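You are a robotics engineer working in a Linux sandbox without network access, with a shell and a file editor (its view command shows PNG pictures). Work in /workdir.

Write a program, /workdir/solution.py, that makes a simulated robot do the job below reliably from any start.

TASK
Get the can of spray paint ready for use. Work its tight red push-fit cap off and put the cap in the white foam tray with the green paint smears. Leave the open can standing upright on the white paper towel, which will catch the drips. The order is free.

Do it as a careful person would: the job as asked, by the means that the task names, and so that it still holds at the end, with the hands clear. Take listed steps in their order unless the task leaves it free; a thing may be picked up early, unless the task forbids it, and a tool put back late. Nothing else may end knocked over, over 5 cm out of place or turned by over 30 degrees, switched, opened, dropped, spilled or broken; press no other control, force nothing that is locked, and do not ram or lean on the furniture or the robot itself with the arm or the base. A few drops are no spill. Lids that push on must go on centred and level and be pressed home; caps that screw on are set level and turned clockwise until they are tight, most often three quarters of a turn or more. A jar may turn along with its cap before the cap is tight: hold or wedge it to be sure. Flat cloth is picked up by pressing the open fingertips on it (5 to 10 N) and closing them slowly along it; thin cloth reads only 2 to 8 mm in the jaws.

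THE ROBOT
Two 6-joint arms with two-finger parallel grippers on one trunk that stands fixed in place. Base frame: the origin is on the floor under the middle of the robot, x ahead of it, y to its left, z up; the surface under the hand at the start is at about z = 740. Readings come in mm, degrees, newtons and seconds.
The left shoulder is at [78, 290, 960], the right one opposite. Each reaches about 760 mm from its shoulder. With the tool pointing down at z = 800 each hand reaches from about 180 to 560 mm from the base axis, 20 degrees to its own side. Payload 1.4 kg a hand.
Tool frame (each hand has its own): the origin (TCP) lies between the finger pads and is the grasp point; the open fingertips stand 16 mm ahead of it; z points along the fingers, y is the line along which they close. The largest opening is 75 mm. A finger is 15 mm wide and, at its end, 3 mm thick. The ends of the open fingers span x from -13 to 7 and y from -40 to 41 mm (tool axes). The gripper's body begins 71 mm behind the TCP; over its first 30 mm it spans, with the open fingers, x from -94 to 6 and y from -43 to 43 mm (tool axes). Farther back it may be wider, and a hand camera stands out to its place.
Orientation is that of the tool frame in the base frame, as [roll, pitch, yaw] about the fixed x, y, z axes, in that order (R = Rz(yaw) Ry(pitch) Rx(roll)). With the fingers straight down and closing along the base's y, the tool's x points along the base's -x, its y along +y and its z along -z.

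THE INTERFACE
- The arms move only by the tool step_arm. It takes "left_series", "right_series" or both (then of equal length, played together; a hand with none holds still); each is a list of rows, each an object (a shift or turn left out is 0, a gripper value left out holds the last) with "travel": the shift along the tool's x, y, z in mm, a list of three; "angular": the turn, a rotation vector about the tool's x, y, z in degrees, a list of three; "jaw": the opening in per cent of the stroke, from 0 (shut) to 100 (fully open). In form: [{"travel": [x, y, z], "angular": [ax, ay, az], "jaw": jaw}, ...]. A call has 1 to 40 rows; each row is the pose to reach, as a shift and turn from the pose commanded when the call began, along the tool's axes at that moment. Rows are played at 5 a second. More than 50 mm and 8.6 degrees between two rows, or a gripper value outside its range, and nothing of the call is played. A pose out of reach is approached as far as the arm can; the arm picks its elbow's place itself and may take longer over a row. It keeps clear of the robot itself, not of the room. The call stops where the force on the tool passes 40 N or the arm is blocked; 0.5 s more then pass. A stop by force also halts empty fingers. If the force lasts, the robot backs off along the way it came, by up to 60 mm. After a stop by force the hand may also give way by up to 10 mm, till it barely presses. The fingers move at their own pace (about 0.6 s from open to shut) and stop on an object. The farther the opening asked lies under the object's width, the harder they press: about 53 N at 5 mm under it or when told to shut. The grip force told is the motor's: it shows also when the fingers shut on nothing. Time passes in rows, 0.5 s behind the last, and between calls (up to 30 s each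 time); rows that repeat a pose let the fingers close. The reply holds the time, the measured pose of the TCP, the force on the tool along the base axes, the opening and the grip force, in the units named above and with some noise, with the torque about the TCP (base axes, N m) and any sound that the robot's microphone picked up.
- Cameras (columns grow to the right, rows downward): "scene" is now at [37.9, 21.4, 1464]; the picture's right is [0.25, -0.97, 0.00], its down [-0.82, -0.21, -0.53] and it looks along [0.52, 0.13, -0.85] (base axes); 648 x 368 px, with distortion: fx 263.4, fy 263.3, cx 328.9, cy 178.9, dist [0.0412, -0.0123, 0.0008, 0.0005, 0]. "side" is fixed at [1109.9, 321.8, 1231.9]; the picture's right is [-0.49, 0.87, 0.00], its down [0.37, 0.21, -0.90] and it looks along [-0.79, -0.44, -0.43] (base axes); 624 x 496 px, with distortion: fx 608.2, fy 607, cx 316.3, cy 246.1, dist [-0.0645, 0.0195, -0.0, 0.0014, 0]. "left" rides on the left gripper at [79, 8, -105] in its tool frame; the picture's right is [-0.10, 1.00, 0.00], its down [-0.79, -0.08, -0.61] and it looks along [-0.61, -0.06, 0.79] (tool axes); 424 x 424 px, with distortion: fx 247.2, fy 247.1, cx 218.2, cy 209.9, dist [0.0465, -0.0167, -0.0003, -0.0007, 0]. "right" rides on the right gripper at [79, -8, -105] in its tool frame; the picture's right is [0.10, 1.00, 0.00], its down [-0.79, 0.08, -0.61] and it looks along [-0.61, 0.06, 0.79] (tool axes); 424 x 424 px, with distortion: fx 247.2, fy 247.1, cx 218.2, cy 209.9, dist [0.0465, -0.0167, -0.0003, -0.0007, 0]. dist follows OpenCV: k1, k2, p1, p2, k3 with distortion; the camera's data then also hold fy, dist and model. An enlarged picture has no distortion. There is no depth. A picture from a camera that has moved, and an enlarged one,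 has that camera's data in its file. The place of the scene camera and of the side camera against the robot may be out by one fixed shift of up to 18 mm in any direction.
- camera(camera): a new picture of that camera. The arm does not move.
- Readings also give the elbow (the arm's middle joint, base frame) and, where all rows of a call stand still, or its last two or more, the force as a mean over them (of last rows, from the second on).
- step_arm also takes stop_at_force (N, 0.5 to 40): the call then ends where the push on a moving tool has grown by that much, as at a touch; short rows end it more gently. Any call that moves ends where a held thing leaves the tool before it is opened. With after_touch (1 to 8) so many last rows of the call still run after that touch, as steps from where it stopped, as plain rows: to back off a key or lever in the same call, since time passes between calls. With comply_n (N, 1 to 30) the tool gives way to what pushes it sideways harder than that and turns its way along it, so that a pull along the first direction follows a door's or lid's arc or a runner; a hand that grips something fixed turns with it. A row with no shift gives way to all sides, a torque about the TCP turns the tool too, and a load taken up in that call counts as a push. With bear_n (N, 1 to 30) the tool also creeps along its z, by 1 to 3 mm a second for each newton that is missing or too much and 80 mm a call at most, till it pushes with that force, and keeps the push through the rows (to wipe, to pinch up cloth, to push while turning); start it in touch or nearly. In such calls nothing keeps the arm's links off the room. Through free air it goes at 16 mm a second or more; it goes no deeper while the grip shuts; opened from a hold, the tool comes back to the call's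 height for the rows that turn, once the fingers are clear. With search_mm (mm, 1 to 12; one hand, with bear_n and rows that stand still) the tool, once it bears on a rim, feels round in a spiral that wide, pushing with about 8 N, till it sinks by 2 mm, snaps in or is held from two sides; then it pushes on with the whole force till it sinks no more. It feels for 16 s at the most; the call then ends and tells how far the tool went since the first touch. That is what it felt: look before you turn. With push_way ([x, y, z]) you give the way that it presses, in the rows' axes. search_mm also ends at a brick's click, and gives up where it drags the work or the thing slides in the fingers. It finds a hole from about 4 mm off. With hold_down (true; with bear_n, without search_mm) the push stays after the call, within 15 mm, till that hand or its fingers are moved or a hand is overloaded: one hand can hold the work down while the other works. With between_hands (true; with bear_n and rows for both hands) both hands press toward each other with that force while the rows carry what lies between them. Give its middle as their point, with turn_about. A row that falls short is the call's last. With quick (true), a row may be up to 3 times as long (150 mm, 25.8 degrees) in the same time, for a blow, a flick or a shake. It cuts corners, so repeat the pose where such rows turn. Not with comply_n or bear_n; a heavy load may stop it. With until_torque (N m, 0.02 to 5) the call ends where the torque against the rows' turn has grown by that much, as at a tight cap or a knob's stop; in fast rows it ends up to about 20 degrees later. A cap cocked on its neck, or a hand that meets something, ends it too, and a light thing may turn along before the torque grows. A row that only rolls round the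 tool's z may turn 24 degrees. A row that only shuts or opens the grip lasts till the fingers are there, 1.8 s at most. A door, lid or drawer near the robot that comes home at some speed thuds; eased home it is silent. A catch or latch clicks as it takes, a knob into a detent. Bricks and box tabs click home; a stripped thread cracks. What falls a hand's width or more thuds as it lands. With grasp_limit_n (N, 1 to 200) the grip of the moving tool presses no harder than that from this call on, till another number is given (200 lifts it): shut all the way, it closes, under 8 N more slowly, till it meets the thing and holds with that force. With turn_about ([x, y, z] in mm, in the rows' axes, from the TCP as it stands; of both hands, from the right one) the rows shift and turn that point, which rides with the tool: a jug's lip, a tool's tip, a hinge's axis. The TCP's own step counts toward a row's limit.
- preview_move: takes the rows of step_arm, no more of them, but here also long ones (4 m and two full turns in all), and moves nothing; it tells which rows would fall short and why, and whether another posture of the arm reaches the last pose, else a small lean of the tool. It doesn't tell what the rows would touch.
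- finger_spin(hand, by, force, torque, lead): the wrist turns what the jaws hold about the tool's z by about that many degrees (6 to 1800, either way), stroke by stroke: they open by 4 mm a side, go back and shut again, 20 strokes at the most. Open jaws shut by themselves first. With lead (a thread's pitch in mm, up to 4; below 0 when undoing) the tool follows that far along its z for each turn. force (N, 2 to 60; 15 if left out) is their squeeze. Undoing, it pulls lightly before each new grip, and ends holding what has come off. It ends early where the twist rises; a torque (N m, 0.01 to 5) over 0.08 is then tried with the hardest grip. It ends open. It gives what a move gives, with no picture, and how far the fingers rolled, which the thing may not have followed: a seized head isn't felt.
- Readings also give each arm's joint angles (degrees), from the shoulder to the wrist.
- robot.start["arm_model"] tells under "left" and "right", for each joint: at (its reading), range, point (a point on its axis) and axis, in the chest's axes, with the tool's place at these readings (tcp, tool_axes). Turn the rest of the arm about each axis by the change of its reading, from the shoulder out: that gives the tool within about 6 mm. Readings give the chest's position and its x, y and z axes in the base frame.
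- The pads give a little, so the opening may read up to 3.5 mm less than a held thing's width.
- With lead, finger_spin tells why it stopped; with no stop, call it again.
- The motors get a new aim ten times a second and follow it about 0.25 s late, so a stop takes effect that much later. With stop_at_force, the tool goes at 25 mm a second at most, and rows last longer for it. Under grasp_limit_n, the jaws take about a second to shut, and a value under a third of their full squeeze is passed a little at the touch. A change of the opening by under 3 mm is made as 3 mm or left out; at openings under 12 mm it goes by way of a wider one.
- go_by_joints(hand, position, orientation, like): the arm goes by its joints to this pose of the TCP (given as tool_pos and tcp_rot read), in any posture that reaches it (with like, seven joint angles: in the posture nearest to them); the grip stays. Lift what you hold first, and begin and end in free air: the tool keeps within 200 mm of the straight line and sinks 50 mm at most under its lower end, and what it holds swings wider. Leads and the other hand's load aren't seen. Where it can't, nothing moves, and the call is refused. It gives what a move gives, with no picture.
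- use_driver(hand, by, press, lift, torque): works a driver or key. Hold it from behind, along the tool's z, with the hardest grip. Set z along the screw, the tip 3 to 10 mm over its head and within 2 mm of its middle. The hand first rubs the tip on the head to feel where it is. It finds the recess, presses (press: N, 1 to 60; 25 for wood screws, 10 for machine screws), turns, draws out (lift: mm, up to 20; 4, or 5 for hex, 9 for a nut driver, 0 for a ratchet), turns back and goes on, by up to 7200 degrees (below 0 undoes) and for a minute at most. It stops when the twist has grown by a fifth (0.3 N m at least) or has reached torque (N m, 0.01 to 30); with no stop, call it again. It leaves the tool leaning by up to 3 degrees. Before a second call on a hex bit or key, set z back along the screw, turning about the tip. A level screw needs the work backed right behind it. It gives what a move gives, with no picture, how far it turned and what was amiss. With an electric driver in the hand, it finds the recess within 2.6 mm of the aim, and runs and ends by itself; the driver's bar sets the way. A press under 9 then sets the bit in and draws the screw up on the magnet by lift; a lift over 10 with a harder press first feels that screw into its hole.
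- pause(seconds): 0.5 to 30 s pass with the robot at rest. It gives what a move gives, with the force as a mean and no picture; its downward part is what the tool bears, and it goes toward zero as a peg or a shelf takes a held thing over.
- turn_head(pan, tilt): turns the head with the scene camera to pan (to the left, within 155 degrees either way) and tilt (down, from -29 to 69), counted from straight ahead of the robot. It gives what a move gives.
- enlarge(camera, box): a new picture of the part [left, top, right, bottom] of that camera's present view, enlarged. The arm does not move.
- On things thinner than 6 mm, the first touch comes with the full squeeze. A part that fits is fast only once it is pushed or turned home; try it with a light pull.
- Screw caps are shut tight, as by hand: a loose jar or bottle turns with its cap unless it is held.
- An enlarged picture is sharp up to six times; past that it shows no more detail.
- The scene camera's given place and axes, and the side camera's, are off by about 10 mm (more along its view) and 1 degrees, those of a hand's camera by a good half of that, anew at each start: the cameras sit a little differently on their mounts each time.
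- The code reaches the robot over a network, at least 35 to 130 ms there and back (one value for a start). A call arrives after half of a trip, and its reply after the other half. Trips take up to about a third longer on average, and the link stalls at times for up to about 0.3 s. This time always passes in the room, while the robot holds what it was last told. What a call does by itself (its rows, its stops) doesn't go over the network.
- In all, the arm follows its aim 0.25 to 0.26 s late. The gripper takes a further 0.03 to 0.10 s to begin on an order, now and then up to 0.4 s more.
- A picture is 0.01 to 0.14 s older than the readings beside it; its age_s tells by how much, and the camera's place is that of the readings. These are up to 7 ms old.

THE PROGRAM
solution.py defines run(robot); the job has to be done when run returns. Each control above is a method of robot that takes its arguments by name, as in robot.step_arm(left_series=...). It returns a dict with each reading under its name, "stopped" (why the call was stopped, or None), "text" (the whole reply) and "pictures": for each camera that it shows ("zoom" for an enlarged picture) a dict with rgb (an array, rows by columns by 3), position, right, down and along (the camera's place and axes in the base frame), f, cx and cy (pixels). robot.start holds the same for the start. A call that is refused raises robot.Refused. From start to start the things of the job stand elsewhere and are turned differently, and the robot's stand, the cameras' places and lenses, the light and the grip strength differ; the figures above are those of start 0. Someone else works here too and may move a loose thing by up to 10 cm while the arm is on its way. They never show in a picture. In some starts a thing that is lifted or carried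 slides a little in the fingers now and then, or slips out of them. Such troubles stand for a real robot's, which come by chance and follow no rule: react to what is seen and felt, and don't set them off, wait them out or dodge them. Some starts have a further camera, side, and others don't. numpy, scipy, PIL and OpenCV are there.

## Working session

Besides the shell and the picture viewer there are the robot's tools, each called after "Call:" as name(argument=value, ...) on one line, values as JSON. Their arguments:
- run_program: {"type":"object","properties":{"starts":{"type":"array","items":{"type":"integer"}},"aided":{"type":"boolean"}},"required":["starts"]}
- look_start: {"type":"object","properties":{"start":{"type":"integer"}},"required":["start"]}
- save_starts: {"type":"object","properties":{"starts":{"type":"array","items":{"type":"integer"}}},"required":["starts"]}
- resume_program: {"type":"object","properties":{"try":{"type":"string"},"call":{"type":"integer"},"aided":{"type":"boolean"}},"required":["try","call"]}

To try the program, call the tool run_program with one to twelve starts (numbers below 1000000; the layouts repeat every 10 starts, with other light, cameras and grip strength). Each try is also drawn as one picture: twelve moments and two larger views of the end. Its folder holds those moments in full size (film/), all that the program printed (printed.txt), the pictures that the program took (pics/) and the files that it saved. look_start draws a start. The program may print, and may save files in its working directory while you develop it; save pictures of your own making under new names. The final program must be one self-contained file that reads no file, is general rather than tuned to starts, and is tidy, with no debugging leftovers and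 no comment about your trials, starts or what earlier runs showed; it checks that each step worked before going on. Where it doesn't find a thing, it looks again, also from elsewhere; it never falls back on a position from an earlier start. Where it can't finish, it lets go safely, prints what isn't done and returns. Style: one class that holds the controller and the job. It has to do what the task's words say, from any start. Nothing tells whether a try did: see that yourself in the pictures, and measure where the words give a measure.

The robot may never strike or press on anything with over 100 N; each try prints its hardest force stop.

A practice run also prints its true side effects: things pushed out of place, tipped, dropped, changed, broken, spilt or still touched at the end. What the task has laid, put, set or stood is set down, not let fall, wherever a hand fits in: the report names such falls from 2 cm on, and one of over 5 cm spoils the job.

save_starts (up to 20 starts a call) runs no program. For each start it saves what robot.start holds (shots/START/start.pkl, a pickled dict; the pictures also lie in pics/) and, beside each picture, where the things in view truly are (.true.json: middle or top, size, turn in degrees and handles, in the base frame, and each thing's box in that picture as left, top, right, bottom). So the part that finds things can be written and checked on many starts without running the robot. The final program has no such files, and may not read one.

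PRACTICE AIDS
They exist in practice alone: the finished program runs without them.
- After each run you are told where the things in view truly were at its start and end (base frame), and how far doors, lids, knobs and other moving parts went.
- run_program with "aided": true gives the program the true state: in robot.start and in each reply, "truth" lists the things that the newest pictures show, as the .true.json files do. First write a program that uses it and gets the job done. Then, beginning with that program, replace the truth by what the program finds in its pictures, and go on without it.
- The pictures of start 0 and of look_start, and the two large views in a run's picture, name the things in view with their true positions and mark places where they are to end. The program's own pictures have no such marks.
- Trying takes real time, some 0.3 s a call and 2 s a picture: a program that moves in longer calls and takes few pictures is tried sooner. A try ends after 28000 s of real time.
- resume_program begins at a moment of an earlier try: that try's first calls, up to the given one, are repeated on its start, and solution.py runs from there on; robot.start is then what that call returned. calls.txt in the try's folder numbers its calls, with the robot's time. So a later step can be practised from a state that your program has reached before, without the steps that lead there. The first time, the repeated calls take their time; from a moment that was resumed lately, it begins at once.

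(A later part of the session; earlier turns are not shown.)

```bash
cd /workdir && cat src/2vision.py src/3scene.py
```

```text
    # ---------------------------------------------------------------- cameras

    @staticmethod
    def as_view(picture):
        rgb = cv2.GaussianBlur(picture["rgb"].astype(np.float32), (0, 0), 0.7)
        return {"rgb": rgb, "red": rgb[..., 0] - rgb[..., 1:].mean(2), "free": np.ones(rgb.shape[:2], np.uint8),
                "at": np.array(picture["position"], float),
                "axes": np.column_stack([picture["right"], picture["down"], picture["along"]]),
                "f": np.array([picture["f"], picture.get("fy", picture["f"])]),
                "c": np.array([picture["cx"], picture["cy"]]), "dist": np.array(picture.get("dist", np.zeros(5)), float)}

    @staticmethod
    def shifted(view, mount):
        """The view with its camera shifted and turned along its own axes."""
        return dict(view, at=view["at"] + view["axes"] @ mount[:3], axes=view["axes"] @ turn(mount[3:]))

    @staticmethod
    def project(view, points):
        local = (np.asarray(points, float) - view["at"]) @ view["axes"]
        x, y = np.moveaxis(np.clip(local[..., :2] / np.maximum(local[..., 2:], 1e-3), -1.6, 1.6), -1, 0)
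        k1, k2, p1, p2, k3 = view["dist"]
        r = x * x + y * y
        gain = 1 + r * (k1 + r * (k2 + r * k3))
        return view["c"] + view["f"] * np.stack([x * gain + 2 * p1 * x * y + p2 * (r + 2 * x * x),
                                                 y * gain + 2 * p2 * x * y + p1 * (r + 2 * y * y)], -1)

    @staticmethod
    def at_height(view, pixel, z):
        """The point at height z that a pixel shows."""
        matrix = np.array([[view["f"][0], 0, view["c"][0]], [0, view["f"][1], view["c"][1]], [0, 0, 1]])
        x, y = cv2.undistortPoints(np.array([[pixel]], float), matrix, view["dist"])[0, 0]
        ray = view["axes"] @ [x, y, 1]
        return view["at"] + ray * (z - view["at"][2]) / min(ray[2], -1e-3)

    @staticmethod
    def in_sight(view, uv):
        """Which pixels lie in the picture and are not hidden by the hand."""
        rows, columns = view["free"].shape
        u, v = np.moveaxis(np.rint(uv).astype(int), -1, 0)
        inside = (u > 2) & (v > 2) & (u < columns - 3) & (v < rows - 3)
        return inside & (view["free"][v.clip(0, rows - 1), u.clip(0, columns - 1)] > 0)

    def hand_view(self, hand, picture):
        """A hand camera's view, corrected for its mount, with the hand itself masked out."""
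        view = self.shifted(self.as_view(picture), self.mount[hand])
        edges = self.project(view, self.finger_points(hand, np.array([0.0, 1.0])))
        rail = self.project(view, self.from_tool(hand, [[7, -90, -52], [7, 90, -52]]))
        hidden = np.zeros_like(view["free"])
        for outline in (edges[:3].reshape(-1, 2), edges[3:].reshape(-1, 2), rail):
            hull = cv2.convexHull(np.vstack([outline, outline + [0, 500]]).astype(np.int32))
            cv2.fillConvexPoly(hidden, hull, 1)
        view["free"] = 1 - cv2.dilate(hidden, np.ones((11, 11), np.uint8))
        return view

    def finger_points(self, hand, along):
        points = FINGER_EDGES[:, :1] + (FINGER_EDGES[:, 1:] - FINGER_EDGES[:, :1]) * along[:, None]
        points[..., 1] += FINGER_SIDE[:, None] * self.gap(hand) / 2
        return self.from_tool(hand, points * [1, 1 if hand == "right" else -1, 1])

    @staticmethod
    def peaks(strength, offsets):
        """Place and height of the peak in each row of edge strengths, favouring peaks near the middle."""
        best = np.argmax(np.sqrt(np.maximum(strength, 0)) * np.exp(-0.5 * (offsets / offsets[-1]) ** 2), -1)
        rows = np.arange(len(strength))
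        for _ in range(4):
            near = np.clip(best[:, None] + [-1, 0, 1], 0, len(offsets) - 1)
            best = near[rows, np.argmax(strength[rows[:, None], near], 1)]
        height = strength[rows, best]
        weight = np.maximum(strength - 0.7 * height[:, None], 0) * (np.abs(offsets - offsets[best, None]) < 1.6)
        inner = (best > 0) & (best < len(offsets) - 1)
        return (weight * offsets).sum(1) / (weight.sum(1) + 1e-9), height * inner

    def fit_mount(self, hand, picture):
        """How a hand camera sits on its mount, from the open fingers' outline, and the share of it that fits."""
        view = self.as_view(picture)
        grey = np.log(view["rgb"].mean(2) + 10)
        points = self.finger_points(hand, np.linspace(0.15, 0.85, 12))
        step = unit(np.gradient(self.project(view, points), axis=1))
        face = FINGER_FACE[:, None, None] * (1 if hand == "right" else -1)
        normal = (np.stack([-step[..., 1], step[..., 0]], -1) * face).reshape(-1, 2)
        points = points.reshape(-1, 3)
        shifts = grid((12, 1.5), (12, 1.5), (24, 3))
        uv = self.project(view, points - (shifts @ view["axes"].T)[:, None])
        contrast = sample(grey, uv + 2 * normal) - sample(grey, uv - 2 * normal)
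        mount = np.r_[shifts[np.argmax(np.sqrt(np.clip(contrast, 0, 0.5)).sum(1))], 0, 0, 0]
        for reach in (5, 3, 2):
            uv = self.project(self.shifted(view, mount), points)
            offsets = np.arange(-reach, reach + 0.1, 0.25)
            line = uv[:, None] + offsets[:, None] * normal[:, None]
            rise = sample(view["rgb"], line + normal[:, None]) - sample(view["rgb"], line - normal[:, None])
            offset, height = self.peaks(np.abs(rise.mean(2)), offsets)
            edge, found = uv + offset[:, None] * normal, height > 5

            def misfit(m):
                miss = ((edge - self.project(self.shifted(view, m), points)) * normal).sum(1)
                return np.r_[found * soft(miss / 0.5), m / [5, 5, 10, 0.4, 0.4, 0.4]]

            result = least_squares(misfit, mount)
            mount = result.x
        return mount, np.mean(found & (np.abs(result.fun[:len(points)]) < 1.5))

    # ---------------------------------------------------------------- the can and the cap in a picture

    @staticmethod
    def outline(eye, foot, axis, part):
        """Points on the outline of the "capped" can, the "open" can or the loose "cap", their outward normals,
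        and their kind: 0 the edge of something red, 1 any edge, 2 the seam."""
        rise = (eye - foot) @ axis
        toward = eye - foot - rise * axis
        distance = max(np.linalg.norm(toward), 1e-6)
        toward = toward / distance
        across = np.cross(axis, toward)
        points, normals, kinds = [], [], []

        def add(angle, radius, z, lean, kind):
            angle, radius, z, lean, kind = np.broadcast_arrays(angle, radius, z, lean, kind)
            radius = radius - CAP_TAPER * np.clip(z - (0 if part == "cap" else SEAM), 0, None) / CAP_HEIGHT
            out = np.cos(angle)[:, None] * toward + np.sin(angle)[:, None] * across
            points.append(foot + radius[:, None] * out + z[:, None] * axis)
            normals.append(np.cos(lean)[:, None] * out + np.sin(lean)[:, None] * axis)
            kinds.append(kind)

        def add_rim(z, rounding, way, kind):
            angle = np.radians(np.arange(-176, 180, 8))
            a, b = RADIUS - rounding - distance * np.cos(angle), way * (z - rise) - rounding
            spread = np.arccos(np.clip(-rounding / np.hypot(a, b), -1, 1))
            for lean in (np.arctan2(b, a) + spread, np.arctan2(b, a) - spread):
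                lean = lean % (2 * np.pi)
                on = lean < np.pi / 2
                add(angle[on], RADIUS - rounding * (1 - np.cos(lean[on])),
                    z - way * rounding * (1 - np.sin(lean[on])), way * lean[on], kind)

        top = {"capped": CAP_TOP, "open": SEAM, "cap": CAP_HEIGHT}[part]
        side = np.arccos(min(RADIUS / distance, 1))
        z = np.arange(5, top - 6, 3.0)
        for angle in (side, -side):
            add(angle, RADIUS, z, 0.0, ((z < SEAM - 14) & (part != "cap")).astype(int))
        add_rim(0.0, 1.5, -1, int(part != "cap"))
        if part != "open":
            add_rim(top, CAP_ROUND, 1, 0)
        if part != "cap":
            add(np.linspace(-0.75, 0.75, 16) * side, RADIUS, SEAM, np.pi / 2, 2)
        return np.vstack(points), np.vstack(normals), np.concatenate(kinds)

    def outline_in(self, view, foot, axis, part):
        points, normals, kinds = self.outline(view["at"], foot, axis, part)
        uv = self.project(view, points)
        rays = unit(points - view["at"])
        along = self.project(view, points + np.cross(normals, rays)) - uv
        normal = unit(np.column_stack([-along[:, 1], along[:, 0]]) + 1e-12)
        normal *= np.sign(((self.project(view, points + normals) - uv) * normal).sum(1))[:, None]
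        return points, normal, kinds

    def edge_strength(self, view, uv, normal, kinds, span):
        """How much the picture looks like the outline at these pixels; the last axis of uv but one runs along it."""
        strength = np.zeros(uv.shape[:-1])
        for kind in range(3):
            at, step = uv[..., kinds == kind, :], span * normal[kinds == kind]
            if kind == 0:
                value = sample(view["red"], at - step) - sample(view["red"], at + step)
            elif kind == 1:
                value = np.abs(sample(view["rgb"], at - step) - sample(view["rgb"], at + step)).max(-1)
            else:
                value = np.minimum(sample(view["red"], at - 2 * step), sample(view["red"], at + 2 * step))
                value = value - sample(view["red"], at)
            strength[..., kinds == kind] = value
        return np.maximum(strength, 0) * self.in_sight(view, uv)

    def fit_can(self, view, foot, axis, part, spread, lean):
        """Fit the outline to the picture, within about spread mm (across, up, away) and lean degrees of a guess.
        Gives the foot, the axis and the share of the visible outline that lies on edges."""
        height = {"capped": 165.0, "open": 130.0, "cap": 25.0}[part]
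        pivot = foot + height * axis
        pixel = np.linalg.norm(pivot - view["at"]) / view["f"][0]
        across = unit(np.cross(pivot - view["at"], axis))
        ways = np.array([across, axis, np.cross(axis, across)])
        limit = np.maximum(np.r_[spread, lean, lean], 0.1)

        def placed(x):
            new_axis = turn(x[3:] @ ways[[2, 0]]) @ axis
            return pivot + x[:3] @ ways - height * new_axis, new_axis

        def moved(points, x, dx):
            spin = np.radians(dx[..., 3:] @ ways[[2, 0]])[..., None, :]
            return points + (dx[..., :3] @ ways)[..., None, :] + np.cross(spin, points - pivot - x[:3] @ ways)

        def scores(x, steps, span):
            points, normal, kinds = (a[::2] for a in self.outline_in(view, *placed(x), part))
            uv = self.project(view, moved(points, x, steps))
            strength = np.sqrt(self.edge_strength(view, uv, normal, kinds, span).clip(0, 50) / 50)
            weight = np.array([1.0, 0.4, 1.5])[kinds]
            unseen = ~self.in_sight(view, uv)
            return (strength + 0.5 * unseen) @ weight / weight.sum() - 0.02 * (((x + steps) / limit) ** 2).sum(1)

        def refine(x):
            for reach in (4, 3, 2, 2):
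                points, normal, kinds = self.outline_in(view, *placed(x), part)
                uv = self.project(view, points)
                offsets = np.arange(-reach, reach + 0.1, 0.25)
                strength = self.edge_strength(view, uv + offsets[:, None, None] * normal, normal, kinds, 1.0)
                offset, strong = self.peaks(strength.T, offsets)
                seen = self.in_sight(view, uv)
                edge, found = uv + offset[:, None] * normal, seen & (strong > 6)

                def misfit(dx):
                    miss = ((edge - self.project(view, moved(points, x, dx))) * normal).sum(1)
                    return np.r_[found * soft(miss / 0.7), 2 * (x + dx) / limit]

                result = least_squares(misfit, np.zeros(5), max_nfev=15)
                x = x + result.x
            good = found & (np.abs(result.fun[:len(points)]) < soft(1.7))
            red = seen & (kinds != 1)
            return x, (good.sum() / max(seen.sum(), 50) + (good & red).sum() / max(red.sum(), 12)) / 2

        random = np.random.default_rng(0)
        starts = random.uniform(-1, 1, (20000, 5)) * limit
        starts = starts[np.argsort(-scores(np.zeros(5), starts, 5.0))]
        width = np.minimum([4 * pixel, 5 * pixel, 10 * pixel, 3, 5], limit)
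        fits = []
        while len(fits) < 6 and len(starts):
            x = starts[0]
            starts = starts[np.abs((starts - x)[:, :3] / width[:3]).max(1) > 1.2]
            for span, scale in ((3.0, 1.0), (2.0, 0.5), (1.5, 0.25)):
                steps = random.normal(size=(1200, 5)) * width * scale
                steps[0] = 0
                x = x + steps[np.argmax(scores(x, steps, span))]
            fits.append(refine(x))
        x, quality = max(fits, key=lambda fit: fit[1] + scores(fit[0], np.zeros((1, 5)), 1.5)[0])
        return (*placed(x), quality)

    # ---------------------------------------------------------------- the table in the scene camera

    def from_above(self, view, z):
        """The view redrawn on the grid of the table's map at height z, and which cells it shows."""
        uv = self.project(view, np.dstack([MAP, np.full(MAP.shape[:2], z)]))
        return sample(view["rgb"], uv), self.in_sight(view, uv)

    def find_white(self, view, kind):
        """The middle and the axes of the "tray" or the "towel": a white rectangle with or without green on it."""
        size, z = {"tray": (TRAY, TABLE + TRAY_RIM), "towel": (TOWEL, TABLE + 4)}[kind]
        rgb, seen = self.from_above(view, z)
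        level = np.percentile(rgb.min(2)[seen], 97)
        white = np.clip((np.minimum(rgb[..., 0], rgb[..., 2]) / level - 0.3) / 0.3, 0, 1) * seen
        green = ((rgb[..., 1] > 1.25 * rgb[..., 2]) & (rgb[..., 1] > 1.08 * rgb[..., 0]) & seen).astype(np.float32)
        white = white.astype(np.float32)
        cells = grid((129, CELL), (129, CELL))
        best = 0, None, None

        def share(image, mask):
            return cv2.filter2D(image, -1, (mask / mask.sum()).reshape(int(len(mask) ** 0.5), -1).astype(np.float32))

        for yaw in range(0, 180, 5):
            axes = np.array([heading(yaw), heading(yaw + 90)])
            beyond = (np.abs(cells @ axes[:, :2].T) - size / 2).max(1)
            score = share(white, (beyond < -3) & (beyond > -15)) - share(white, (beyond > 3) & (beyond < 15))
            smears = share(green, beyond < -25)
            if kind == "tray":
                score *= np.clip(smears / 0.03, 0, 1) * np.clip(1.6 * share(np.maximum(white, green), beyond < 0), 0, 1)
            else:
                score *= np.clip(1.2 - smears / 0.05, 0, 1) * np.clip(1.6 * share(white, beyond < 0), 0, 1)
            if score.max() > best[0]:
                weight = np.maximum(score - 0.92 * score.max(), 0)
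                weight *= np.linalg.norm(MAP - MAP.reshape(-1, 2)[score.argmax()], axis=2) < 20
                best = score.max(), np.r_[np.tensordot(weight, MAP) / weight.sum(), TABLE], axes
        return best

    @staticmethod
    def red_patches(view):
        """Middles and sizes, in pixels, of the bright red patches of a picture."""
        rgb = view["rgb"]
        red = (rgb[..., 0] > 1.9 * rgb[..., 1:].max(2)) & (view["red"] > 45) & (view["free"] > 0)
        red = cv2.morphologyEx(red.astype(np.uint8), cv2.MORPH_CLOSE, np.ones((3, 3), np.uint8))
        _, _, stats, middles = cv2.connectedComponentsWithStats(red)
        return sorted(zip(middles[1:], stats[1:, cv2.CC_STAT_AREA]), key=lambda patch: -patch[1])

    def close_up(self, view, point, half):
        """An enlarged view of the scene camera, half mm round a point."""
        u, v = self.project(view, point)
        reach = half * view["f"][0] / np.linalg.norm(point - view["at"])
        rows, columns = view["free"].shape
        box = np.clip([u - 1.2 * reach, v - reach, u + 1.2 * reach, v + reach], 0, [columns, rows] * 2)
        return self.as_view(self.call("enlarge", camera="scene", box=box.astype(int).tolist())["pictures"]["zoom"])

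    def find_red(self, view):
        """The can and the loose cap, each as its part, foot and axis."""
        found = {}
        for pixel, area in self.red_patches(view)[:5]:
            point = self.at_height(view, pixel, TABLE + 80)
            area *= (np.linalg.norm(point - view["at"]) / view["f"][0]) ** 2
            if area < 150 or not (100 < point[0] < 1100 and abs(point[1]) < 560):
                continue
            zoom, fits = self.close_up(view, point, 150), []
            for part, z in (("capped", 175), ("open", 135), ("cap", 35)):
                guess = self.at_height(view, pixel, TABLE + z) - z * UP
                foot, axis, quality = self.fit_can(zoom, guess, UP, part, (25, 20, 35), 0)
                foot = self.at_height(zoom, self.project(zoom, foot), TABLE)
                fits.append({"part": part, "foot": foot, "axis": axis, "quality": quality})
            self.debug(fits)
            fit = max(fits, key=lambda fit: fit["quality"])
            name = "cap" if fit["part"] == "cap" else "can"
            if fit["quality"] > max(0.6, found.get(name, {}).get("quality", 0)):
                found[name] = fit
            if fit["part"] == "capped" and "can" in found:
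                break
        return found

    def survey(self):
        """Look the table over with the hands out of the way."""
        for pan, tilt in ((0, 55), (-15, 48), (15, 62)):
            self.call("turn_head", pan=pan, tilt=tilt)
            view = self.as_view(self.picture("scene"))
            self.seen = dict(self.find_red(view), view=view)
            for kind in ("tray", "towel"):
                score, middle, axes = self.find_white(view, kind)
                self.debug(kind, score, middle)
                if score > 0.4:
                    self.seen[kind] = {"middle": middle, "axes": axes}
            if {"can", "tray", "towel"} <= set(self.seen):
                return
        raise Setback("can't find the " + " and the ".join({"can", "tray", "towel"} - set(self.seen)))

    def room_map(self):
        """For each cell of the map, how far the bare blue table or sheet reaches round it, the can aside."""
        view, can = self.seen["view"], self.seen["can"]
        rgb, seen = self.from_above(view, TABLE)
        bare = (seen & (rgb[..., 2] > 1.25 * rgb[..., 0])).astype(np.uint8)
        bare = cv2.morphologyEx(bare, cv2.MORPH_CLOSE, np.ones((11, 11), np.uint8))
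        outline = self.project(view, self.outline(view["at"], can["foot"], can["axis"], can["part"])[0])
        cells = np.array([self.at_height(view, pixel, TABLE)[:2] for pixel in outline]) - MAP[0, 0]
        hull = cv2.convexHull((cells[:, ::-1] / CELL).astype(np.int32))
        cv2.fillConvexPoly(bare, hull, 1)
        cv2.polylines(bare, [hull], True, 1, 5)
        return CELL * cv2.distanceTransform(bare, cv2.DIST_L2, 5)

    def work_spot(self):
        """A free place where the hands can face each other, with room for the camera under the right one."""
        room = self.room_map()
        camera_room = np.roll(room, int(117 / CELL), axis=1)
        x, y = MAP[..., 0], MAP[..., 1]
        score = np.minimum(room, 90) + 0.7 * np.minimum(camera_room, 35) - 0.1 * apart(MAP, [490, 40])
        score -= 3 * np.maximum(np.maximum(x - 512, 400 - x), 0) + 3 * np.maximum(np.maximum(y - 125, -20 - y), 0)
        stay = apart(MAP, self.seen["can"]["foot"]) < CELL
        best = np.unravel_index(np.argmax(score + 30 * stay), score.shape)
        return np.r_[MAP[best], TABLE]
```

```bash
cd /workdir && cat src/4job.py dev.py summ.py build.sh
```

```text
    # ---------------------------------------------------------------- taking and setting down

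    def park(self, hand):
        """Open a hand, back it away from whatever it stood at and put it out of the scene camera's way."""
        if hand in self.parked:
            return
        if self.load[hand]:
            self.set_down(hand)
        if self.gap(hand) < 73:
            self.set_jaw(hand, 100)
        position, axes = self.pose(hand)
        if hand in self.low:
            back = -axes[:, 2] * [1, 1, 0] + UP * max(-axes[2, 2], 0.2)
            self.move({hand: (position + 90 * unit(back), axes)}, speed=70)
            self.low.discard(hand)
            position = self.pose(hand)[0]
        if position[2] < 980:
            self.move({hand: (np.r_[position[:2], 1000], axes)})
        self.move({hand: (np.array([280, 430 * SIDE[hand], 1030]), tool_axes(20 * SIDE[hand], 80))})
        self.parked.add(hand)

    def calibrate(self, hand):
        for _ in range(3):
            mount, quality = self.fit_mount(hand, self.picture(hand))
            self.debug("mount", mount, quality)
            if quality > 0.7:
                self.mount[hand] = mount
                return
            position, axes = self.pose(hand)
            self.go(hand, position, axes @ turn([0, 0, 20]))

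    def take(self, hand, thing, azimuth, pitch, height):
        """Close in on the can or the cap under the hand camera's guidance, and grip it height mm over its foot."""
        foot, axis = thing["foot"], thing["axis"]
        far = (210, 110, 15) if pitch < 30 else (170, 90, 0)
        for back, up, nod in (far, (130, 55, 0), (85, 22, 0), (50, 7, 0)):
            axes = tool_axes(azimuth, pitch + nod, axis)
            goal = foot + (height + up) * axis - back * np.cross(axes[:, 1], axis)
            self.go(hand, goal, axes, speed=150 if back > 150 else 70)
            self.low.add(hand)
            view = self.hand_view(hand, self.picture(hand))
            spread, lean = ((50, 45, 45), 9) if back > 150 else ((35, 25, 30), 6) if back > 100 else ((16, 14, 16), 4)
            foot, axis, quality = self.fit_can(view, foot, axis, thing["part"], spread, lean)
            self.debug("fit", back, foot + height * axis, np.degrees(axis[:2]), quality)
            if quality < 0.68:
                raise Setback(f"the {hand} camera has lost sight of the {thing['part']} can")
        axes = tool_axes(azimuth, pitch, axis)
        goal = foot + height * axis
        self.go(hand, goal - 28 * np.cross(axes[:, 1], axis), axes, speed=40)
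        self.go(hand, goal, axes, speed=40, within=4.5)
        self.debug("left over", axes.T @ (goal - self.pose(hand)[0]))
        self.set_jaw(hand, 0)
        if not 58 < self.gap(hand) < 69:
            raise Setback(f"the {hand} hand has missed its grip")
        self.grip[hand] = {"height": height, "pitch": pitch, "azimuth": azimuth}
        aslant = abs(azimuth - azimuth_of(foot - BASE[hand]))
        if aslant < self.bias.get(hand, {}).get("aslant", 180) + 10:
            self.bias[hand] = {"aslant": aslant, "shift": goal - height * UP - thing["foot"],
                               "plumb": turn(-azimuth * UP) @ axis}
        self.debug("bias", goal - height * UP - thing["foot"], np.degrees(turn(-azimuth * UP) @ axis)[:2])

    def plumb_axes(self, hand):
        """The tool axes that hold the load upright."""
        grip = self.grip[hand]
        return tool_axes(grip["azimuth"], grip["pitch"], turn(grip["azimuth"] * UP) @ self.bias[hand]["plumb"])

    def carry(self, hand, place, clear):
        """Lift the load clear mm over the table and bring it over a place that the scene camera has given."""
        grip = self.grip[hand]
        goal = place + self.bias[hand]["shift"] + (grip["height"] + clear) * UP
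        position, axes = self.pose(hand)
        if self.load[hand] != "cap":
            top = position + clear * UP
            self.go(hand, top + 15 * UP, axes @ turn([0, -3, 0]), speed=60)
            self.go(hand, top, axes, speed=60, within=7)
        grip["azimuth"] = azimuth_of(place - BASE[hand])
        self.go(hand, np.r_[goal[:2], max(goal[2], position[2])], self.plumb_axes(hand), speed=90)
        self.go(hand, goal, self.plumb_axes(hand), speed=70, within=5)

    def set_down(self, hand):
        """Lower the load until the hand stops following and the table has taken its weight, and let go."""
        x, y, z = self.pose(hand)[0]
        weight = 10 if self.load[hand] == "cap" else 26
        lag, followed = 0.0, False
        for _ in range(30):
            self.go(hand, np.array([x, y, z - 10]), self.plumb_axes(hand), speed=50)
            sunk, z = z - self.pose(hand)[0][2], self.pose(hand)[0][2]
            lag = 0.0 if sunk > 5 else lag + 10 - sunk
            followed = followed or sunk > 5
            if lag > weight + (0 if followed else 30):
                break
        self.debug("down", lag, followed)
        self.set_jaw(hand, 100)
        self.load[hand] = None

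    # ---------------------------------------------------------------- the steps of the job

    def move_can(self, place):
        can = self.seen["can"]
        hand = "right" if apart(can["foot"], BASE["right"]) < max(775, apart(can["foot"], BASE["left"])) else "left"
        self.take(hand, can, azimuth_of(can["foot"] - BASE[hand]), 10, 108)
        self.load[hand] = can["part"]
        self.carry(hand, place, 32)
        self.set_down(hand)

    def uncap(self):
        can = self.seen["can"]
        self.take("right", can, 90, 10, 100)
        self.take("left", can, -90, 42, 178)
        start = self.pose("left")[0] - self.pose("right")[0]
        for step in range(14):
            goals = {hand: (self.pose(hand)[0] + by * UP, self.pose(hand)[1]) for hand, by in (("left", 10), ("right", -4))}
            self.move(goals, speed=30)
            rise = (self.pose("left")[0] - self.pose("right")[0] - start)[2]
            self.debug("pull", step, rise)
            if rise > 18:
                break
        else:
            raise Setback("the cap has not come off")
        self.load["left"] = "cap"
        self.grip["left"]["height"] = 178 - 148
        self.shift("left", (60 - rise) * UP, speed=50, within=8)
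        self.shift("left", np.array([25, 90, 0]), speed=70)
        self.load["right"] = "open"

    def towel_place(self):
        towel = self.seen["towel"]
        away = towel["middle"] - BASE["right"]
        along = towel["axes"][0] * np.sign(towel["axes"][0] @ away)
        return towel["middle"] - along * np.clip(np.linalg.norm(away) - 720, 0, 30)

    def put_can(self):
        self.carry("right", self.towel_place(), 32)
        self.set_down("right")

    def put_cap(self):
        self.park("right")
        place = self.seen["tray"]["middle"]
        self.carry("left", place - 120 * unit(place - BASE["left"]), 110)
        self.picture("left")
        self.carry("left", place, 45)
        self.picture("left")
        self.set_down("left")

    def lies_on(self, name, support, slack):
        if name not in self.seen:
            return False
        support = self.seen[support]
        self.debug("on", name, support["axes"] @ (self.seen[name]["foot"] - support["middle"]))
        return np.all(np.abs(support["axes"] @ (self.seen[name]["foot"] - support["middle"])) < slack)

    def next_step(self):
        """Do what is due next; True when all is done."""
        if self.load["right"] == "open":
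            return self.put_can()
        if self.load["left"] == "cap":
            return self.put_cap()
        for hand in BASE:
            self.park(hand)
        self.survey()
        can = self.seen["can"]
        if can["part"] == "capped":
            spot = self.work_spot()
            self.debug("spot", spot)
            return self.move_can(spot) if apart(spot, can["foot"]) > 10 else self.uncap()
        self.lies_on("cap", "tray", [50, 25])
        if not self.lies_on("can", "towel", [58, 33]):
            return self.move_can(self.towel_place())
        return True

    def run(self):
        for hand in BASE:
            self.park(hand)
            self.calibrate(hand)
        setbacks = 0
        for _ in range(12):
            try:
                if self.next_step():
                    return
            except Setback as setback:
                print(setback)
                self.debug("SETBACK", setback)
                setbacks += 1
                if setbacks > 2:
                    return


import pickle, sys, traceback
np.set_printoptions(precision=1, suppress=True, linewidth=220)
class Dev(SprayCanJob):
    def __init__(s, robot):
        s.log=[('start',robot.start)]; s.truth={}; s.tag=''; s.out=open('dev.txt','w'); s.n=0; s.side0=robot.start['pictures'].get('side')
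        s.note(robot.start)
        super().__init__(robot)
    def note(s,r):
        for t in r.get('truth') or []: s.truth[t['name']]=t
    def say(s,*a): print(*a,file=s.out,flush=True)
    def debug(s,*a):
        def f(x):
            if isinstance(x,dict): return {k:f(v) for k,v in x.items()}
            if isinstance(x,list): return [f(v) for v in x]
            if isinstance(x,np.ndarray): return x.round(1).tolist()
            return round(float(x),2) if isinstance(x,(float,np.floating)) else x
        s.say('   #',*[f(x) for x in a])
    def call(s,control,**a):
        fr=sys._getframe(1); names=[]
        while fr: names.append(fr.f_code.co_name); fr=fr.f_back
        s.tag='/'.join(n for n in names[::-1] if n in STEPS)
        r=super().call(control,**a); s.n+=1; s.note(r); s.log.append((s.tag,r))
        if 'left_tool_pos' in r and control!='turn_head':
            hs=[h for h in('left','right') if h+'_series' in a or a.get('hand')==h]
            s.say(s.n,s.tag,'t',r['t'],*['| %s %s %s F%s g%.1f/%.0f'%(h[0].upper(),np.array(r[h+'_tool_pos']),np.array(r[h+'_tcp_rot']).round(),np.array(r[h+'_contact_force']).round(),r[h+'_finger_gap'],r[h+'_gripper_force']) for h in hs],r['stopped'] or '',*[k+':'+str(v) for k,v in r.items() if k not in s.log[0][1] and 'joints allow' not in k and 'mean' not in k])
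        elif r.get('truth'): s.say(s.n,s.tag,control,a.get('camera'),[(t['name'][-5:],[int(c) for c in t['centre']],t.get('tilt')) for t in r['truth'] if t['name'] in('lid','spray can','white foam tray','stained paper towel')])
        return r
    def peek(s,P,half=200):
        k=s.side0
        if k is None: return
        v=s.as_view(k); u=s.project(v,P); h=half*k['f']/np.linalg.norm(np.array(P)-v['at']); H,W=k['rgb'].shape[:2]
        s.call('enlarge',camera='side',box=[int(max(0,u[0]-h*1.3)),int(max(0,u[1]-h)),int(min(W,u[0]+h*1.3)),int(min(H,u[1]+h))])
    def set_jaw(s,hand,jaw,**o):
        if PEEK and jaw and s.load[hand]: s.peek(s.pose(hand)[0]-[0,0,40])
        r=super().set_jaw(hand,jaw,**o)
        if PEEK: s.peek(s.pose(hand)[0]-[0,0,40])
        return r
    def dump(s): pickle.dump(s.log,open('log.pkl','wb'))
STEPS={n for n in dir(SprayCanJob) if n[0]!='_'}-{'call','move','go','shift','run','next_step','picture','close_up'}
PEEK=True
def run(robot):
    J=Dev(robot)
    try: J.run()
    except Exception: J.say(traceback.format_exc()); raise
    finally: J.dump()
import re,sys,glob,os,numpy as np
for run in sys.argv[1:]:
    print('==',run); prev={}; last=None
    for l in open(run+'/dev.txt'):
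        l=l.rstrip()
        if 'SETBACK' in l or 'Error' in l or '# on' in l or 'gap jump' in l: print('  ',l.strip()[:200])
        m=re.search(r'# fit (\d+) .* ([\d.]+)$',l)
        if m and float(m[2])<0.8: print('   low',last[:40],m[1],m[2])
        if 'heard' in l or 'stop' in l or 'left the' in l: print('  ',l.split('|')[0],re.sub(r'.*g[\d.]+/\d+','',l)[:160])
        m=re.search(r'^(\d+) (\S*) (?:camera|enlarge|turn_head) \S+ (\[.*\])',l)
        if m:
            T={n:(np.array(c),t) for n,c,t in eval(m[3])}
            for n in(' tray','towel'):
                if n in T and n in prev and np.linalg.norm(T[n][0]-prev[n][0])>5: print('  ',m[1],m[2],n,'moved',T[n][0]-prev[n][0])
            if 'y can' in T and 'y can' in prev and ('take' in m[2] or 'survey' in m[2]) and np.linalg.norm(T['y can'][0]-prev['y can'][0])>6: print('  ',m[1],m[2],'can moved',T['y can'][0]-prev['y can'][0],T['y can'][1])
            if 'set_down' in m[2]:
                n='lid' if 'put_cap' in m[2] else 'y can'; ref={'put_cap':' tray','put_can':'towel'}.get(m[2].split('/')[0])
                if n in T: print('  ',m[1],m[2].split('/')[0],T[n][0]-(T.get(ref,prev.get(ref))[0] if ref else 0),'tilt',T[n][1])
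            prev.update(T)
        if l[0]!=' ': last=l
    print('   end',last.split('[')[0],{k:(v[0].tolist(),v[1]) for k,v in prev.items()})
cat src/0head.py src/1motion.py src/2vision.py src/3scene.py src/4job.py dev.py $1 > solution.py; python3 -c "import solution"
```

```bash
cd /workdir && ls runs/ && python3 summ.py runs/013_start* | cut -c1-260
```

```text
002_start2
003_start0
003_start1
003_start2
003_start3
003_start4
003_start5
003_start6
003_start7
003_start8
003_start9
004_start2
005_start1
006_start1
007_start1
008_start1
009_start1
010_start1
011_start1
012_start1
013_start10
013_start12
013_start13
013_start14
013_start15
013_start16
013_start17
013_start18
== runs/013_start10
   23 move_can/carry t 33.5   stopped in row 3 (right hand): the arm was blocked; the commanded pose is now the measured one stops so far:1 stopped in row 3 (right hand):the arm was blocked
   # SETBACK the right hand was stopped: stopped in row 3 (right hand): the arm was blocked; the commanded pose is now the measured one
      # SETBACK the right hand was stopped: stopped in row 3 (right hand): the arm was blocked; the commanded pose is now the measured one    # SETBACK the right hand was stopped: stopped in row 3 (right hand): the arm was blocked; the commanded pose is now th
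   24 park/set_down t 34.6    stops so far:1
   25 park/set_down t 35.8    stops so far:1
   26 park/set_down t 37.1    stops so far:1
   27 park/set_down t 38.3    stops so far:1
   28 park/set_down t 39.4    stops so far:1
   29 park/set_down t 40.6    stops so far:1
   30 park [708  66 830] tilt 1
   31 park/set_down/set_jaw/set_jaw t 42.0    stops so far:1
   32 park [709  67 830] tilt 0
   33 park t 44.2    stops so far:1
   34 park t 46.2    stops so far:1
   35 park t 50.7    stops so far:1
   39 move_can/take t 58.7    stops so far:1
   41 move_can/take t 61.7    stops so far:1
   43 move_can/take t 64.2    stops so far:1
   45 move_can/take t 66.4    stops so far:1
   47 move_can/take t 68.5    stops so far:1
   48 move_can/take t 70.1    stops so far:1
   49 move_can/take/set_jaw/set_jaw t 71.5    stops so far:1
   51 move_can/carry t 73.3    stops so far:1
   52 move_can/carry t 74.7    stops so far:1
   53 move_can/carry t 76.5   stopped in row 4 (right hand): the arm was blocked; the commanded pose is now the measured one stops so far:2 stopped in row 4 (right hand):the arm was blocked
   # SETBACK the right hand was stopped: stopped in row 4 (right hand): the arm was blocked; the commanded pose is now the measured one
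      # SETBACK the right hand was stopped: stopped in row 4 (right hand): the arm was blocked; the commanded pose is now the measured one    # SETBACK the right hand was stopped: stopped in row 4 (right hand): the arm was blocked; the commanded pose is now th
   54 park/set_down t 78.0    stops so far:2
   55 park/set_down t 79.1    stops so far:2
   56 park/set_down t 80.3    stops so far:2
   57 park/set_down t 81.4    stops so far:2
   58 park/set_down t 82.6    stops so far:2
   59 park/set_down t 83.8    stops so far:2
   60 park/set_down t 84.9    stops so far:2
   61 park [704  66 830] tilt 1
   62 park/set_down/set_jaw/set_jaw t 86.1    stops so far:2
   63 park [705  66 830] tilt 0
   64 park t 88.3    stops so far:2
   65 park t 90.3    stops so far:2
   66 park t 94.8    stops so far:2
   67 survey  tray moved [-7 -4  0]
   70 move_can/take t 102.9    stops so far:2
   72 move_can/take t 106.0    stops so far:2
   74 move_can/take t 108.4    stops so far:2
   76 move_can/take t 110.6    stops so far:2
   78 move_can/take t 112.7    stops so far:2
   79 move_can/take t 114.3    stops so far:2
   80 move_can/take/set_jaw/set_jaw t 115.6    stops so far:2
   82 move_can/carry t 117.2    stops so far:2
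   83 move_can/carry t 118.7    stops so far:2
   84 move_can/carry t 120.5   stopped in row 4 (right hand): the arm was blocked; the commanded pose is now the measured one stops so far:3 stopped in row 4 (right hand):the arm was blocked
   # SETBACK the right hand was stopped: stopped in row 4 (right hand): the arm was blocked; the commanded pose is now the measured one
      # SETBACK the right hand was stopped: stopped in row 4 (right hand): the arm was blocked; the commanded pose is now the measured one    # SETBACK the right hand was stopped: stopped in row 4 (right hand): the arm was blocked; the commanded pose is now th
   end 84 move_can/carry t 120.5 | R  {'y can': ([704, 69, 830], 0), ' tray': ([380, -105, 751], 0), 'towel': ([729, -88, 742], None), 'lid': ([704, 69, 913], 0)}
== runs/013_start12
   32 uncap t 51.0    heard:pop
   47 put_can [-5  3 91] tilt 4
   49 put_can [-5  0 89] tilt 0
   66 put_cap/set_down/set_jaw  tray moved [ 2 -5  0]
   66 put_cap [ 9  0 19] tilt 1
   68 put_cap [ 9 -1 19] tilt 0
   # SETBACK can't find the can
   # SETBACK can't find the can
   # SETBACK can't find the can
   end 107 survey/find_red enlarge scene  {'y can': ([653, -87, 830], 0), ' tray': ([344, -165, 751], 0), 'towel': ([658, -87, 741], None), 'lid': ([353, -166, 770], 0)}
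== runs/013_start13
   23 move_can/carry t 33.0   stopped in row 4 (right hand): the arm was blocked; the commanded pose is now the measured one stops so far:1 stopped in row 4 (right hand):the arm was blocked
   # SETBACK the right hand was stopped: stopped in row 4 (right hand): the arm was blocked; the commanded pose is now the measured one
      # SETBACK the right hand was stopped: stopped in row 4 (right hand): the arm was blocked; the commanded pose is now the measured one    # SETBACK the right hand was stopped: stopped in row 4 (right hand): the arm was blocked; the commanded pose is now th
   24 park/set_down t 34.4    stops so far:1
   25 park/set_down t 35.6    stops so far:1
   26 park/set_down t 36.8    stops so far:1
   27 park/set_down t 37.9    stops so far:1
   28 park/set_down t 39.1    stops so far:1
   29 park/set_down t 40.3    stops so far:1
   30 park [495 229 830] tilt 1
   31 park/set_down/set_jaw/set_jaw t 41.7    stops so far:1
   32 park [496 231 830] tilt 0
   33 park t 44.0    stops so far:1
   34 park t 45.9    stops so far:1
   35 park t 51.0    stops so far:1
   36 survey  tray moved [-30 -44   0]
   39 move_can/take t 59.6    stops so far:1
   41 move_can/take t 62.7    stops so far:1
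   43 move_can/take t 65.2    stops so far:1
   45 move_can/take t 67.4    stops so far:1
   47 move_can/take t 69.7    stops so far:1
   48 move_can/take t 71.2    stops so far:1
   49 move_can/take/set_jaw/set_jaw t 72.6    stops so far:1
   51 move_can/carry t 74.3    stops so far:1
   52 move_can/carry t 75.6    stops so far:1
   53 move_can/carry t 77.5   stopped in row 4 (right hand): the arm was blocked; the commanded pose is now the measured one stops so far:2 stopped in row 4 (right hand):the arm was blocked
   # SETBACK the right hand was stopped: stopped in row 4 (right hand): the arm was blocked; the commanded pose is now the measured one
      # SETBACK the right hand was stopped: stopped in row 4 (right hand): the arm was blocked; the commanded pose is now the measured one    # SETBACK the right hand was stopped: stopped in row 4 (right hand): the arm was blocked; the commanded pose is now th
   54 park/set_down t 78.9    stops so far:2
   55 park/set_down t 80.1    stops so far:2
   56 park/set_down t 81.3    stops so far:2
   57 park/set_down t 82.4    stops so far:2
   58 park/set_down t 83.6    stops so far:2
   59 park/set_down t 84.8    stops so far:2
   60 park/set_down t 85.9    stops so far:2
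   61 park [491 226 830] tilt 1
   62 park/set_down/set_jaw/set_jaw t 87.4    stops so far:2
   63 park [492 228 830] tilt 0
   64 park t 89.7    stops so far:2
   65 park t 91.6    stops so far:2
   66 park t 96.4    stops so far:2
   67 survey  tray moved [ -7 -11   0]
   70 move_can/take t 104.9    stops so far:2
   72 move_can/take t 108.2    stops so far:2
   74 move_can/take t 110.7    stops so far:2
   76 move_can/take t 113.0    stops so far:2
   78 move_can/take t 115.4    stops so far:2
   79 move_can/take t 117.0    stops so far:2
   80 move_can/take/set_jaw/set_jaw t 118.3    stops so far:2
   82 move_can/carry t 120.0    stops so far:2
   83 move_can/carry t 121.8   stopped in row 4 (right hand): the arm was blocked; the commanded pose is now the measured one stops so far:3 stopped in row 4 (right hand):the arm was blocked
   # SETBACK the right hand was stopped: stopped in row 4 (right hand): the arm was blocked; the commanded pose is now the measured one
      # SETBACK the right hand was stopped: stopped in row 4 (right hand): the arm was blocked; the commanded pose is now the measured one    # SETBACK the right hand was stopped: stopped in row 4 (right hand): the arm was blocked; the commanded pose is now th
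   end 83 move_can/carry t 121.8 | R  {'y can': ([492, 229, 830], 0), ' tray': ([293, -58, 751], 0), 'towel': ([659, -17, 742], None), 'lid': ([492, 229, 913], 0)}
== runs/013_start14
   34 move_can [503  39 831] tilt 3
   36 move_can [506  41 830] tilt 0
   68 uncap t 102.2    heard:pop
   84 put_can [-3  6 90] tilt 2
   86 put_can [ 0  7 89] tilt 0
   102 put_cap/set_down/set_jaw  tray moved [ 4 -9  0]
   102 put_cap [ 3  8 20] tilt 2
   104 put_cap [ 3  8 19] tilt 0
   # SETBACK can't find the can
   # SETBACK can't find the can
   # SETBACK can't find the can
   end 143 survey/find_red enlarge scene  {'y can': ([694, -116, 830], 0), ' tray': ([317, -170, 751], 0), 'towel': ([694, -123, 741], None), 'lid': ([320, -162, 770], 0)}
== runs/013_start15
   29 move_can/carry t 41.0   stopped in row 4 (right hand): the arm was blocked; the commanded pose is now the measured one stops so far:1 stopped in row 4 (right hand):the arm was blocked
   # SETBACK the right hand was stopped: stopped in row 4 (right hand): the arm was blocked; the commanded pose is now the measured one
      # SETBACK the right hand was stopped: stopped in row 4 (right hand): the arm was blocked; the commanded pose is now the measured one    # SETBACK the right hand was stopped: stopped in row 4 (right hand): the arm was blocked; the commanded pose is now th
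   30 park/set_down t 42.5    stops so far:1
   31 park/set_down t 43.6    stops so far:1
   32 park/set_down t 44.8    stops so far:1
   33 park/set_down t 46.0    stops so far:1
   34 park/set_down t 47.1    stops so far:1
   35 park/set_down t 48.3    stops so far:1
   36 park/set_down t 49.5    stops so far:1
   37 park [595 172 830] tilt 1
   38 park/set_down/set_jaw/set_jaw t 50.9    stops so far:1
   39 park [595 173 830] tilt 0
   40 park t 53.2    stops so far:1
   41 park t 55.1    stops so far:1
   42 park t 59.9    stops so far:1
   52 move_can/take t 77.3    stops so far:1
   54 move_can/take t 80.5    stops so far:1
   56 move_can/take t 83.2    stops so far:1
   58 move_can/take t 85.3    stops so far:1
   60 move_can/take t 87.5    stops so far:1
   61 move_can/take t 89.1    stops so far:1
   62 move_can/take/set_jaw/set_jaw t 90.5    stops so far:1
   64 move_can/carry t 92.1    stops so far:1
   65 move_can/carry t 93.5    stops so far:1
   66 move_can/carry t 95.4   stopped in row 4 (right hand): the arm was blocked; the commanded pose is now the measured one stops so far:2 stopped in row 4 (right hand):the arm was blocked
   # SETBACK the right hand was stopped: stopped in row 4 (right hand): the arm was blocked; the commanded pose is now the measured one
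      # SETBACK the right hand was stopped: stopped in row 4 (right hand): the arm was blocked; the commanded pose is now the measured one    # SETBACK the right hand was stopped: stopped in row 4 (right hand): the arm was blocked; the commanded pose is now th
   67 park/set_down t 96.8    stops so far:2
   68 park/set_down t 97.9    stops so far:2
   69 park/set_down t 99.1    stops so far:2
   70 park/set_down t 100.3    stops so far:2
   71 park/set_down t 101.4    stops so far:2
   72 park/set_down t 102.6    stops so far:2
   73 park/set_down t 103.8    stops so far:2
   74 park [589 168 830] tilt 0
   75 park/set_down/set_jaw/set_jaw t 105.2    stops so far:2
   76 park [589 169 830] tilt 0
   77 park t 107.5    stops so far:2
   78 park t 109.7    stops so far:2
   79 park t 114.4    stops so far:2
   83 move_can/take t 122.7    stops so far:2
   85 move_can/take t 126.1    stops so far:2
   87 move_can/take t 128.8    stops so far:2
   89 move_can/take t 131.0    stops so far:2
   91 move_can/take t 133.3    stops so far:2
   92 move_can/take t 134.9    stops so far:2
   93 move_can/take/set_jaw/set_jaw t 136.2    stops so far:2
   95 move_can/carry t 137.9    stops so far:2
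   96 move_can/carry t 139.2    stops so far:2
   97 move_can/carry t 140.6    stops so far:2
   98 move_can/carry t 142.3   stopped in row 3 (right hand): the arm was blocked; the commanded pose is now the measured one stops so far:3 stopped in row 3 (right hand):the arm was blocked
   # SETBACK the right hand was stopped: stopped in row 3 (right hand): the arm was blocked; the commanded pose is now the measured one
      # SETBACK the right hand was stopped: stopped in row 3 (right hand): the arm was blocked; the commanded pose is now the measured one    # SETBACK the right hand was stopped: stopped in row 3 (right hand): the arm was blocked; the commanded pose is now th
   end 98 move_can/carry t 142.3 | R  {'y can': ([589, 170, 830], 0), ' tray': ([330, -116, 751], 0), 'towel': ([659, -88, 742], None), 'lid': ([589, 170, 913], 0)}
== runs/013_start16
   33 move_can [495  61 831] tilt 2
   35 move_can [497  63 830] tilt 0
   71 uncap t 105.9    heard:pop
   86 put_can [-2  3 89] tilt 1
   88 put_can [-3  3 89] tilt 0
   104 put_cap/set_down/set_jaw  tray moved [ 5 -8  0]
   104 put_cap [-1  6 21] tilt 4
   106 put_cap [ 0  6 19] tilt 0
   # SETBACK can't find the can
   # SETBACK can't find the can
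   # SETBACK can't find the can
   end 145 survey/find_red enlarge scene  {'y can': ([656, -84, 830], 0), ' tray': ([312, -110, 751], 0), 'towel': ([659, -87, 741], None), 'lid': ([312, -104, 770], 0)}
== runs/013_start17
   34 move_can [503  79 830] tilt 2
   36 move_can [505  80 830] tilt 1
   68 uncap t 99.5    heard:pop
   84 put_can [-21 -21  89] tilt 0
   86 put_can [-21 -21  89] tilt 0
   103 put_cap/set_down/set_jaw  tray moved [ 5 -6  0]
   103 put_cap [ 3  2 19] tilt 1
   105 put_cap [ 3  2 19] tilt 0
   # SETBACK can't find the can
   # SETBACK can't find the can
   # SETBACK can't find the can
   end 144 survey/find_red enlarge scene  {'y can': ([745, -74, 830], 0), ' tray': ([390, -64, 751], 0), 'towel': ([766, -53, 741], None), 'lid': ([395, -64, 770], 0)}
== runs/013_start18
   22 move_can/carry t 31.2   stopped in row 3 (right hand): the arm was blocked; the commanded pose is now the measured one stops so far:1 stopped in row 3 (right hand):the arm was blocked
   # SETBACK the right hand was stopped: stopped in row 3 (right hand): the arm was blocked; the commanded pose is now the measured one
      # SETBACK the right hand was stopped: stopped in row 3 (right hand): the arm was blocked; the commanded pose is now the measured one    # SETBACK the right hand was stopped: stopped in row 3 (right hand): the arm was blocked; the commanded pose is now th
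   23 park/set_down t 32.5    stops so far:1
   24 park/set_down t 33.7    stops so far:1
   25 park/set_down t 34.8    stops so far:1
   26 park/set_down t 36.0    stops so far:1
   27 park/set_down t 37.1    stops so far:1
   28 park/set_down t 38.3    stops so far:1
   29 park [600  18 830] tilt 1
   30 park/set_down/set_jaw/set_jaw t 39.7    stops so far:1
   31 park [602  20 830] tilt 0
   32 park t 41.9    stops so far:1
   33 park t 43.9    stops so far:1
   34 park t 48.0    stops so far:1
   35 survey  tray moved [-67 -28   0]
   38 move_can/take t 55.6    stops so far:1
   40 move_can/take t 58.8    stops so far:1
   42 move_can/take t 61.2    stops so far:1
   44 move_can/take t 63.4    stops so far:1
   46 move_can/take t 65.7    stops so far:1
   47 move_can/take t 67.2    stops so far:1
   48 move_can/take/set_jaw/set_jaw t 68.6    stops so far:1
   50 move_can/carry t 70.2    stops so far:1
   51 move_can/carry t 71.5    stops so far:1
   52 move_can/carry t 73.2   stopped in row 3 (right hand): the arm was blocked; the commanded pose is now the measured one stops so far:2 stopped in row 3 (right hand):the arm was blocked
   # SETBACK the right hand was stopped: stopped in row 3 (right hand): the arm was blocked; the commanded pose is now the measured one
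      # SETBACK the right hand was stopped: stopped in row 3 (right hand): the arm was blocked; the commanded pose is now the measured one    # SETBACK the right hand was stopped: stopped in row 3 (right hand): the arm was blocked; the commanded pose is now th
   53 park/set_down t 74.5    stops so far:2
   54 park/set_down t 75.6    stops so far:2
   55 park/set_down t 76.8    stops so far:2
   56 park/set_down t 77.9    stops so far:2
   57 park/set_down t 79.0    stops so far:2
   58 park/set_down t 80.2    stops so far:2
   59 park/set_down t 81.3    stops so far:2
   60 park [595  15 830] tilt 0
   61 park/set_down/set_jaw/set_jaw t 82.7    stops so far:2
   62 park [596  16 830] tilt 0
   63 park t 84.9    stops so far:2
   64 park t 86.9    stops so far:2
   65 park t 91.0    stops so far:2
   66 survey  tray moved [-10  -3   0]
   69 move_can/take t 98.7    stops so far:2
   71 move_can/take t 101.8    stops so far:2
   73 move_can/take t 104.1    stops so far:2
   75 move_can/take t 106.1    stops so far:2
   77 move_can/take t 108.3    stops so far:2
   78 move_can/take t 109.9    stops so far:2
   79 move_can/take/set_jaw/set_jaw t 111.2    stops so far:2
   81 move_can/carry t 112.8    stops so far:2
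   82 move_can/carry t 114.2    stops so far:2
   83 move_can/carry t 115.8   stopped in row 3 (right hand): the arm was blocked; the commanded pose is now the measured one stops so far:3 stopped in row 3 (right hand):the arm was blocked
   # SETBACK the right hand was stopped: stopped in row 3 (right hand): the arm was blocked; the commanded pose is now the measured one
      # SETBACK the right hand was stopped: stopped in row 3 (right hand): the arm was blocked; the commanded pose is now the measured one    # SETBACK the right hand was stopped: stopped in row 3 (right hand): the arm was blocked; the commanded pose is now th
   end 83 move_can/carry t 115.8 | R  {'y can': ([596, 16, 830], 0), ' tray': ([267, -134, 751], 0), 'towel': ([694, -123, 742], None), 'lid': ([596, 16, 913], 0)}
```

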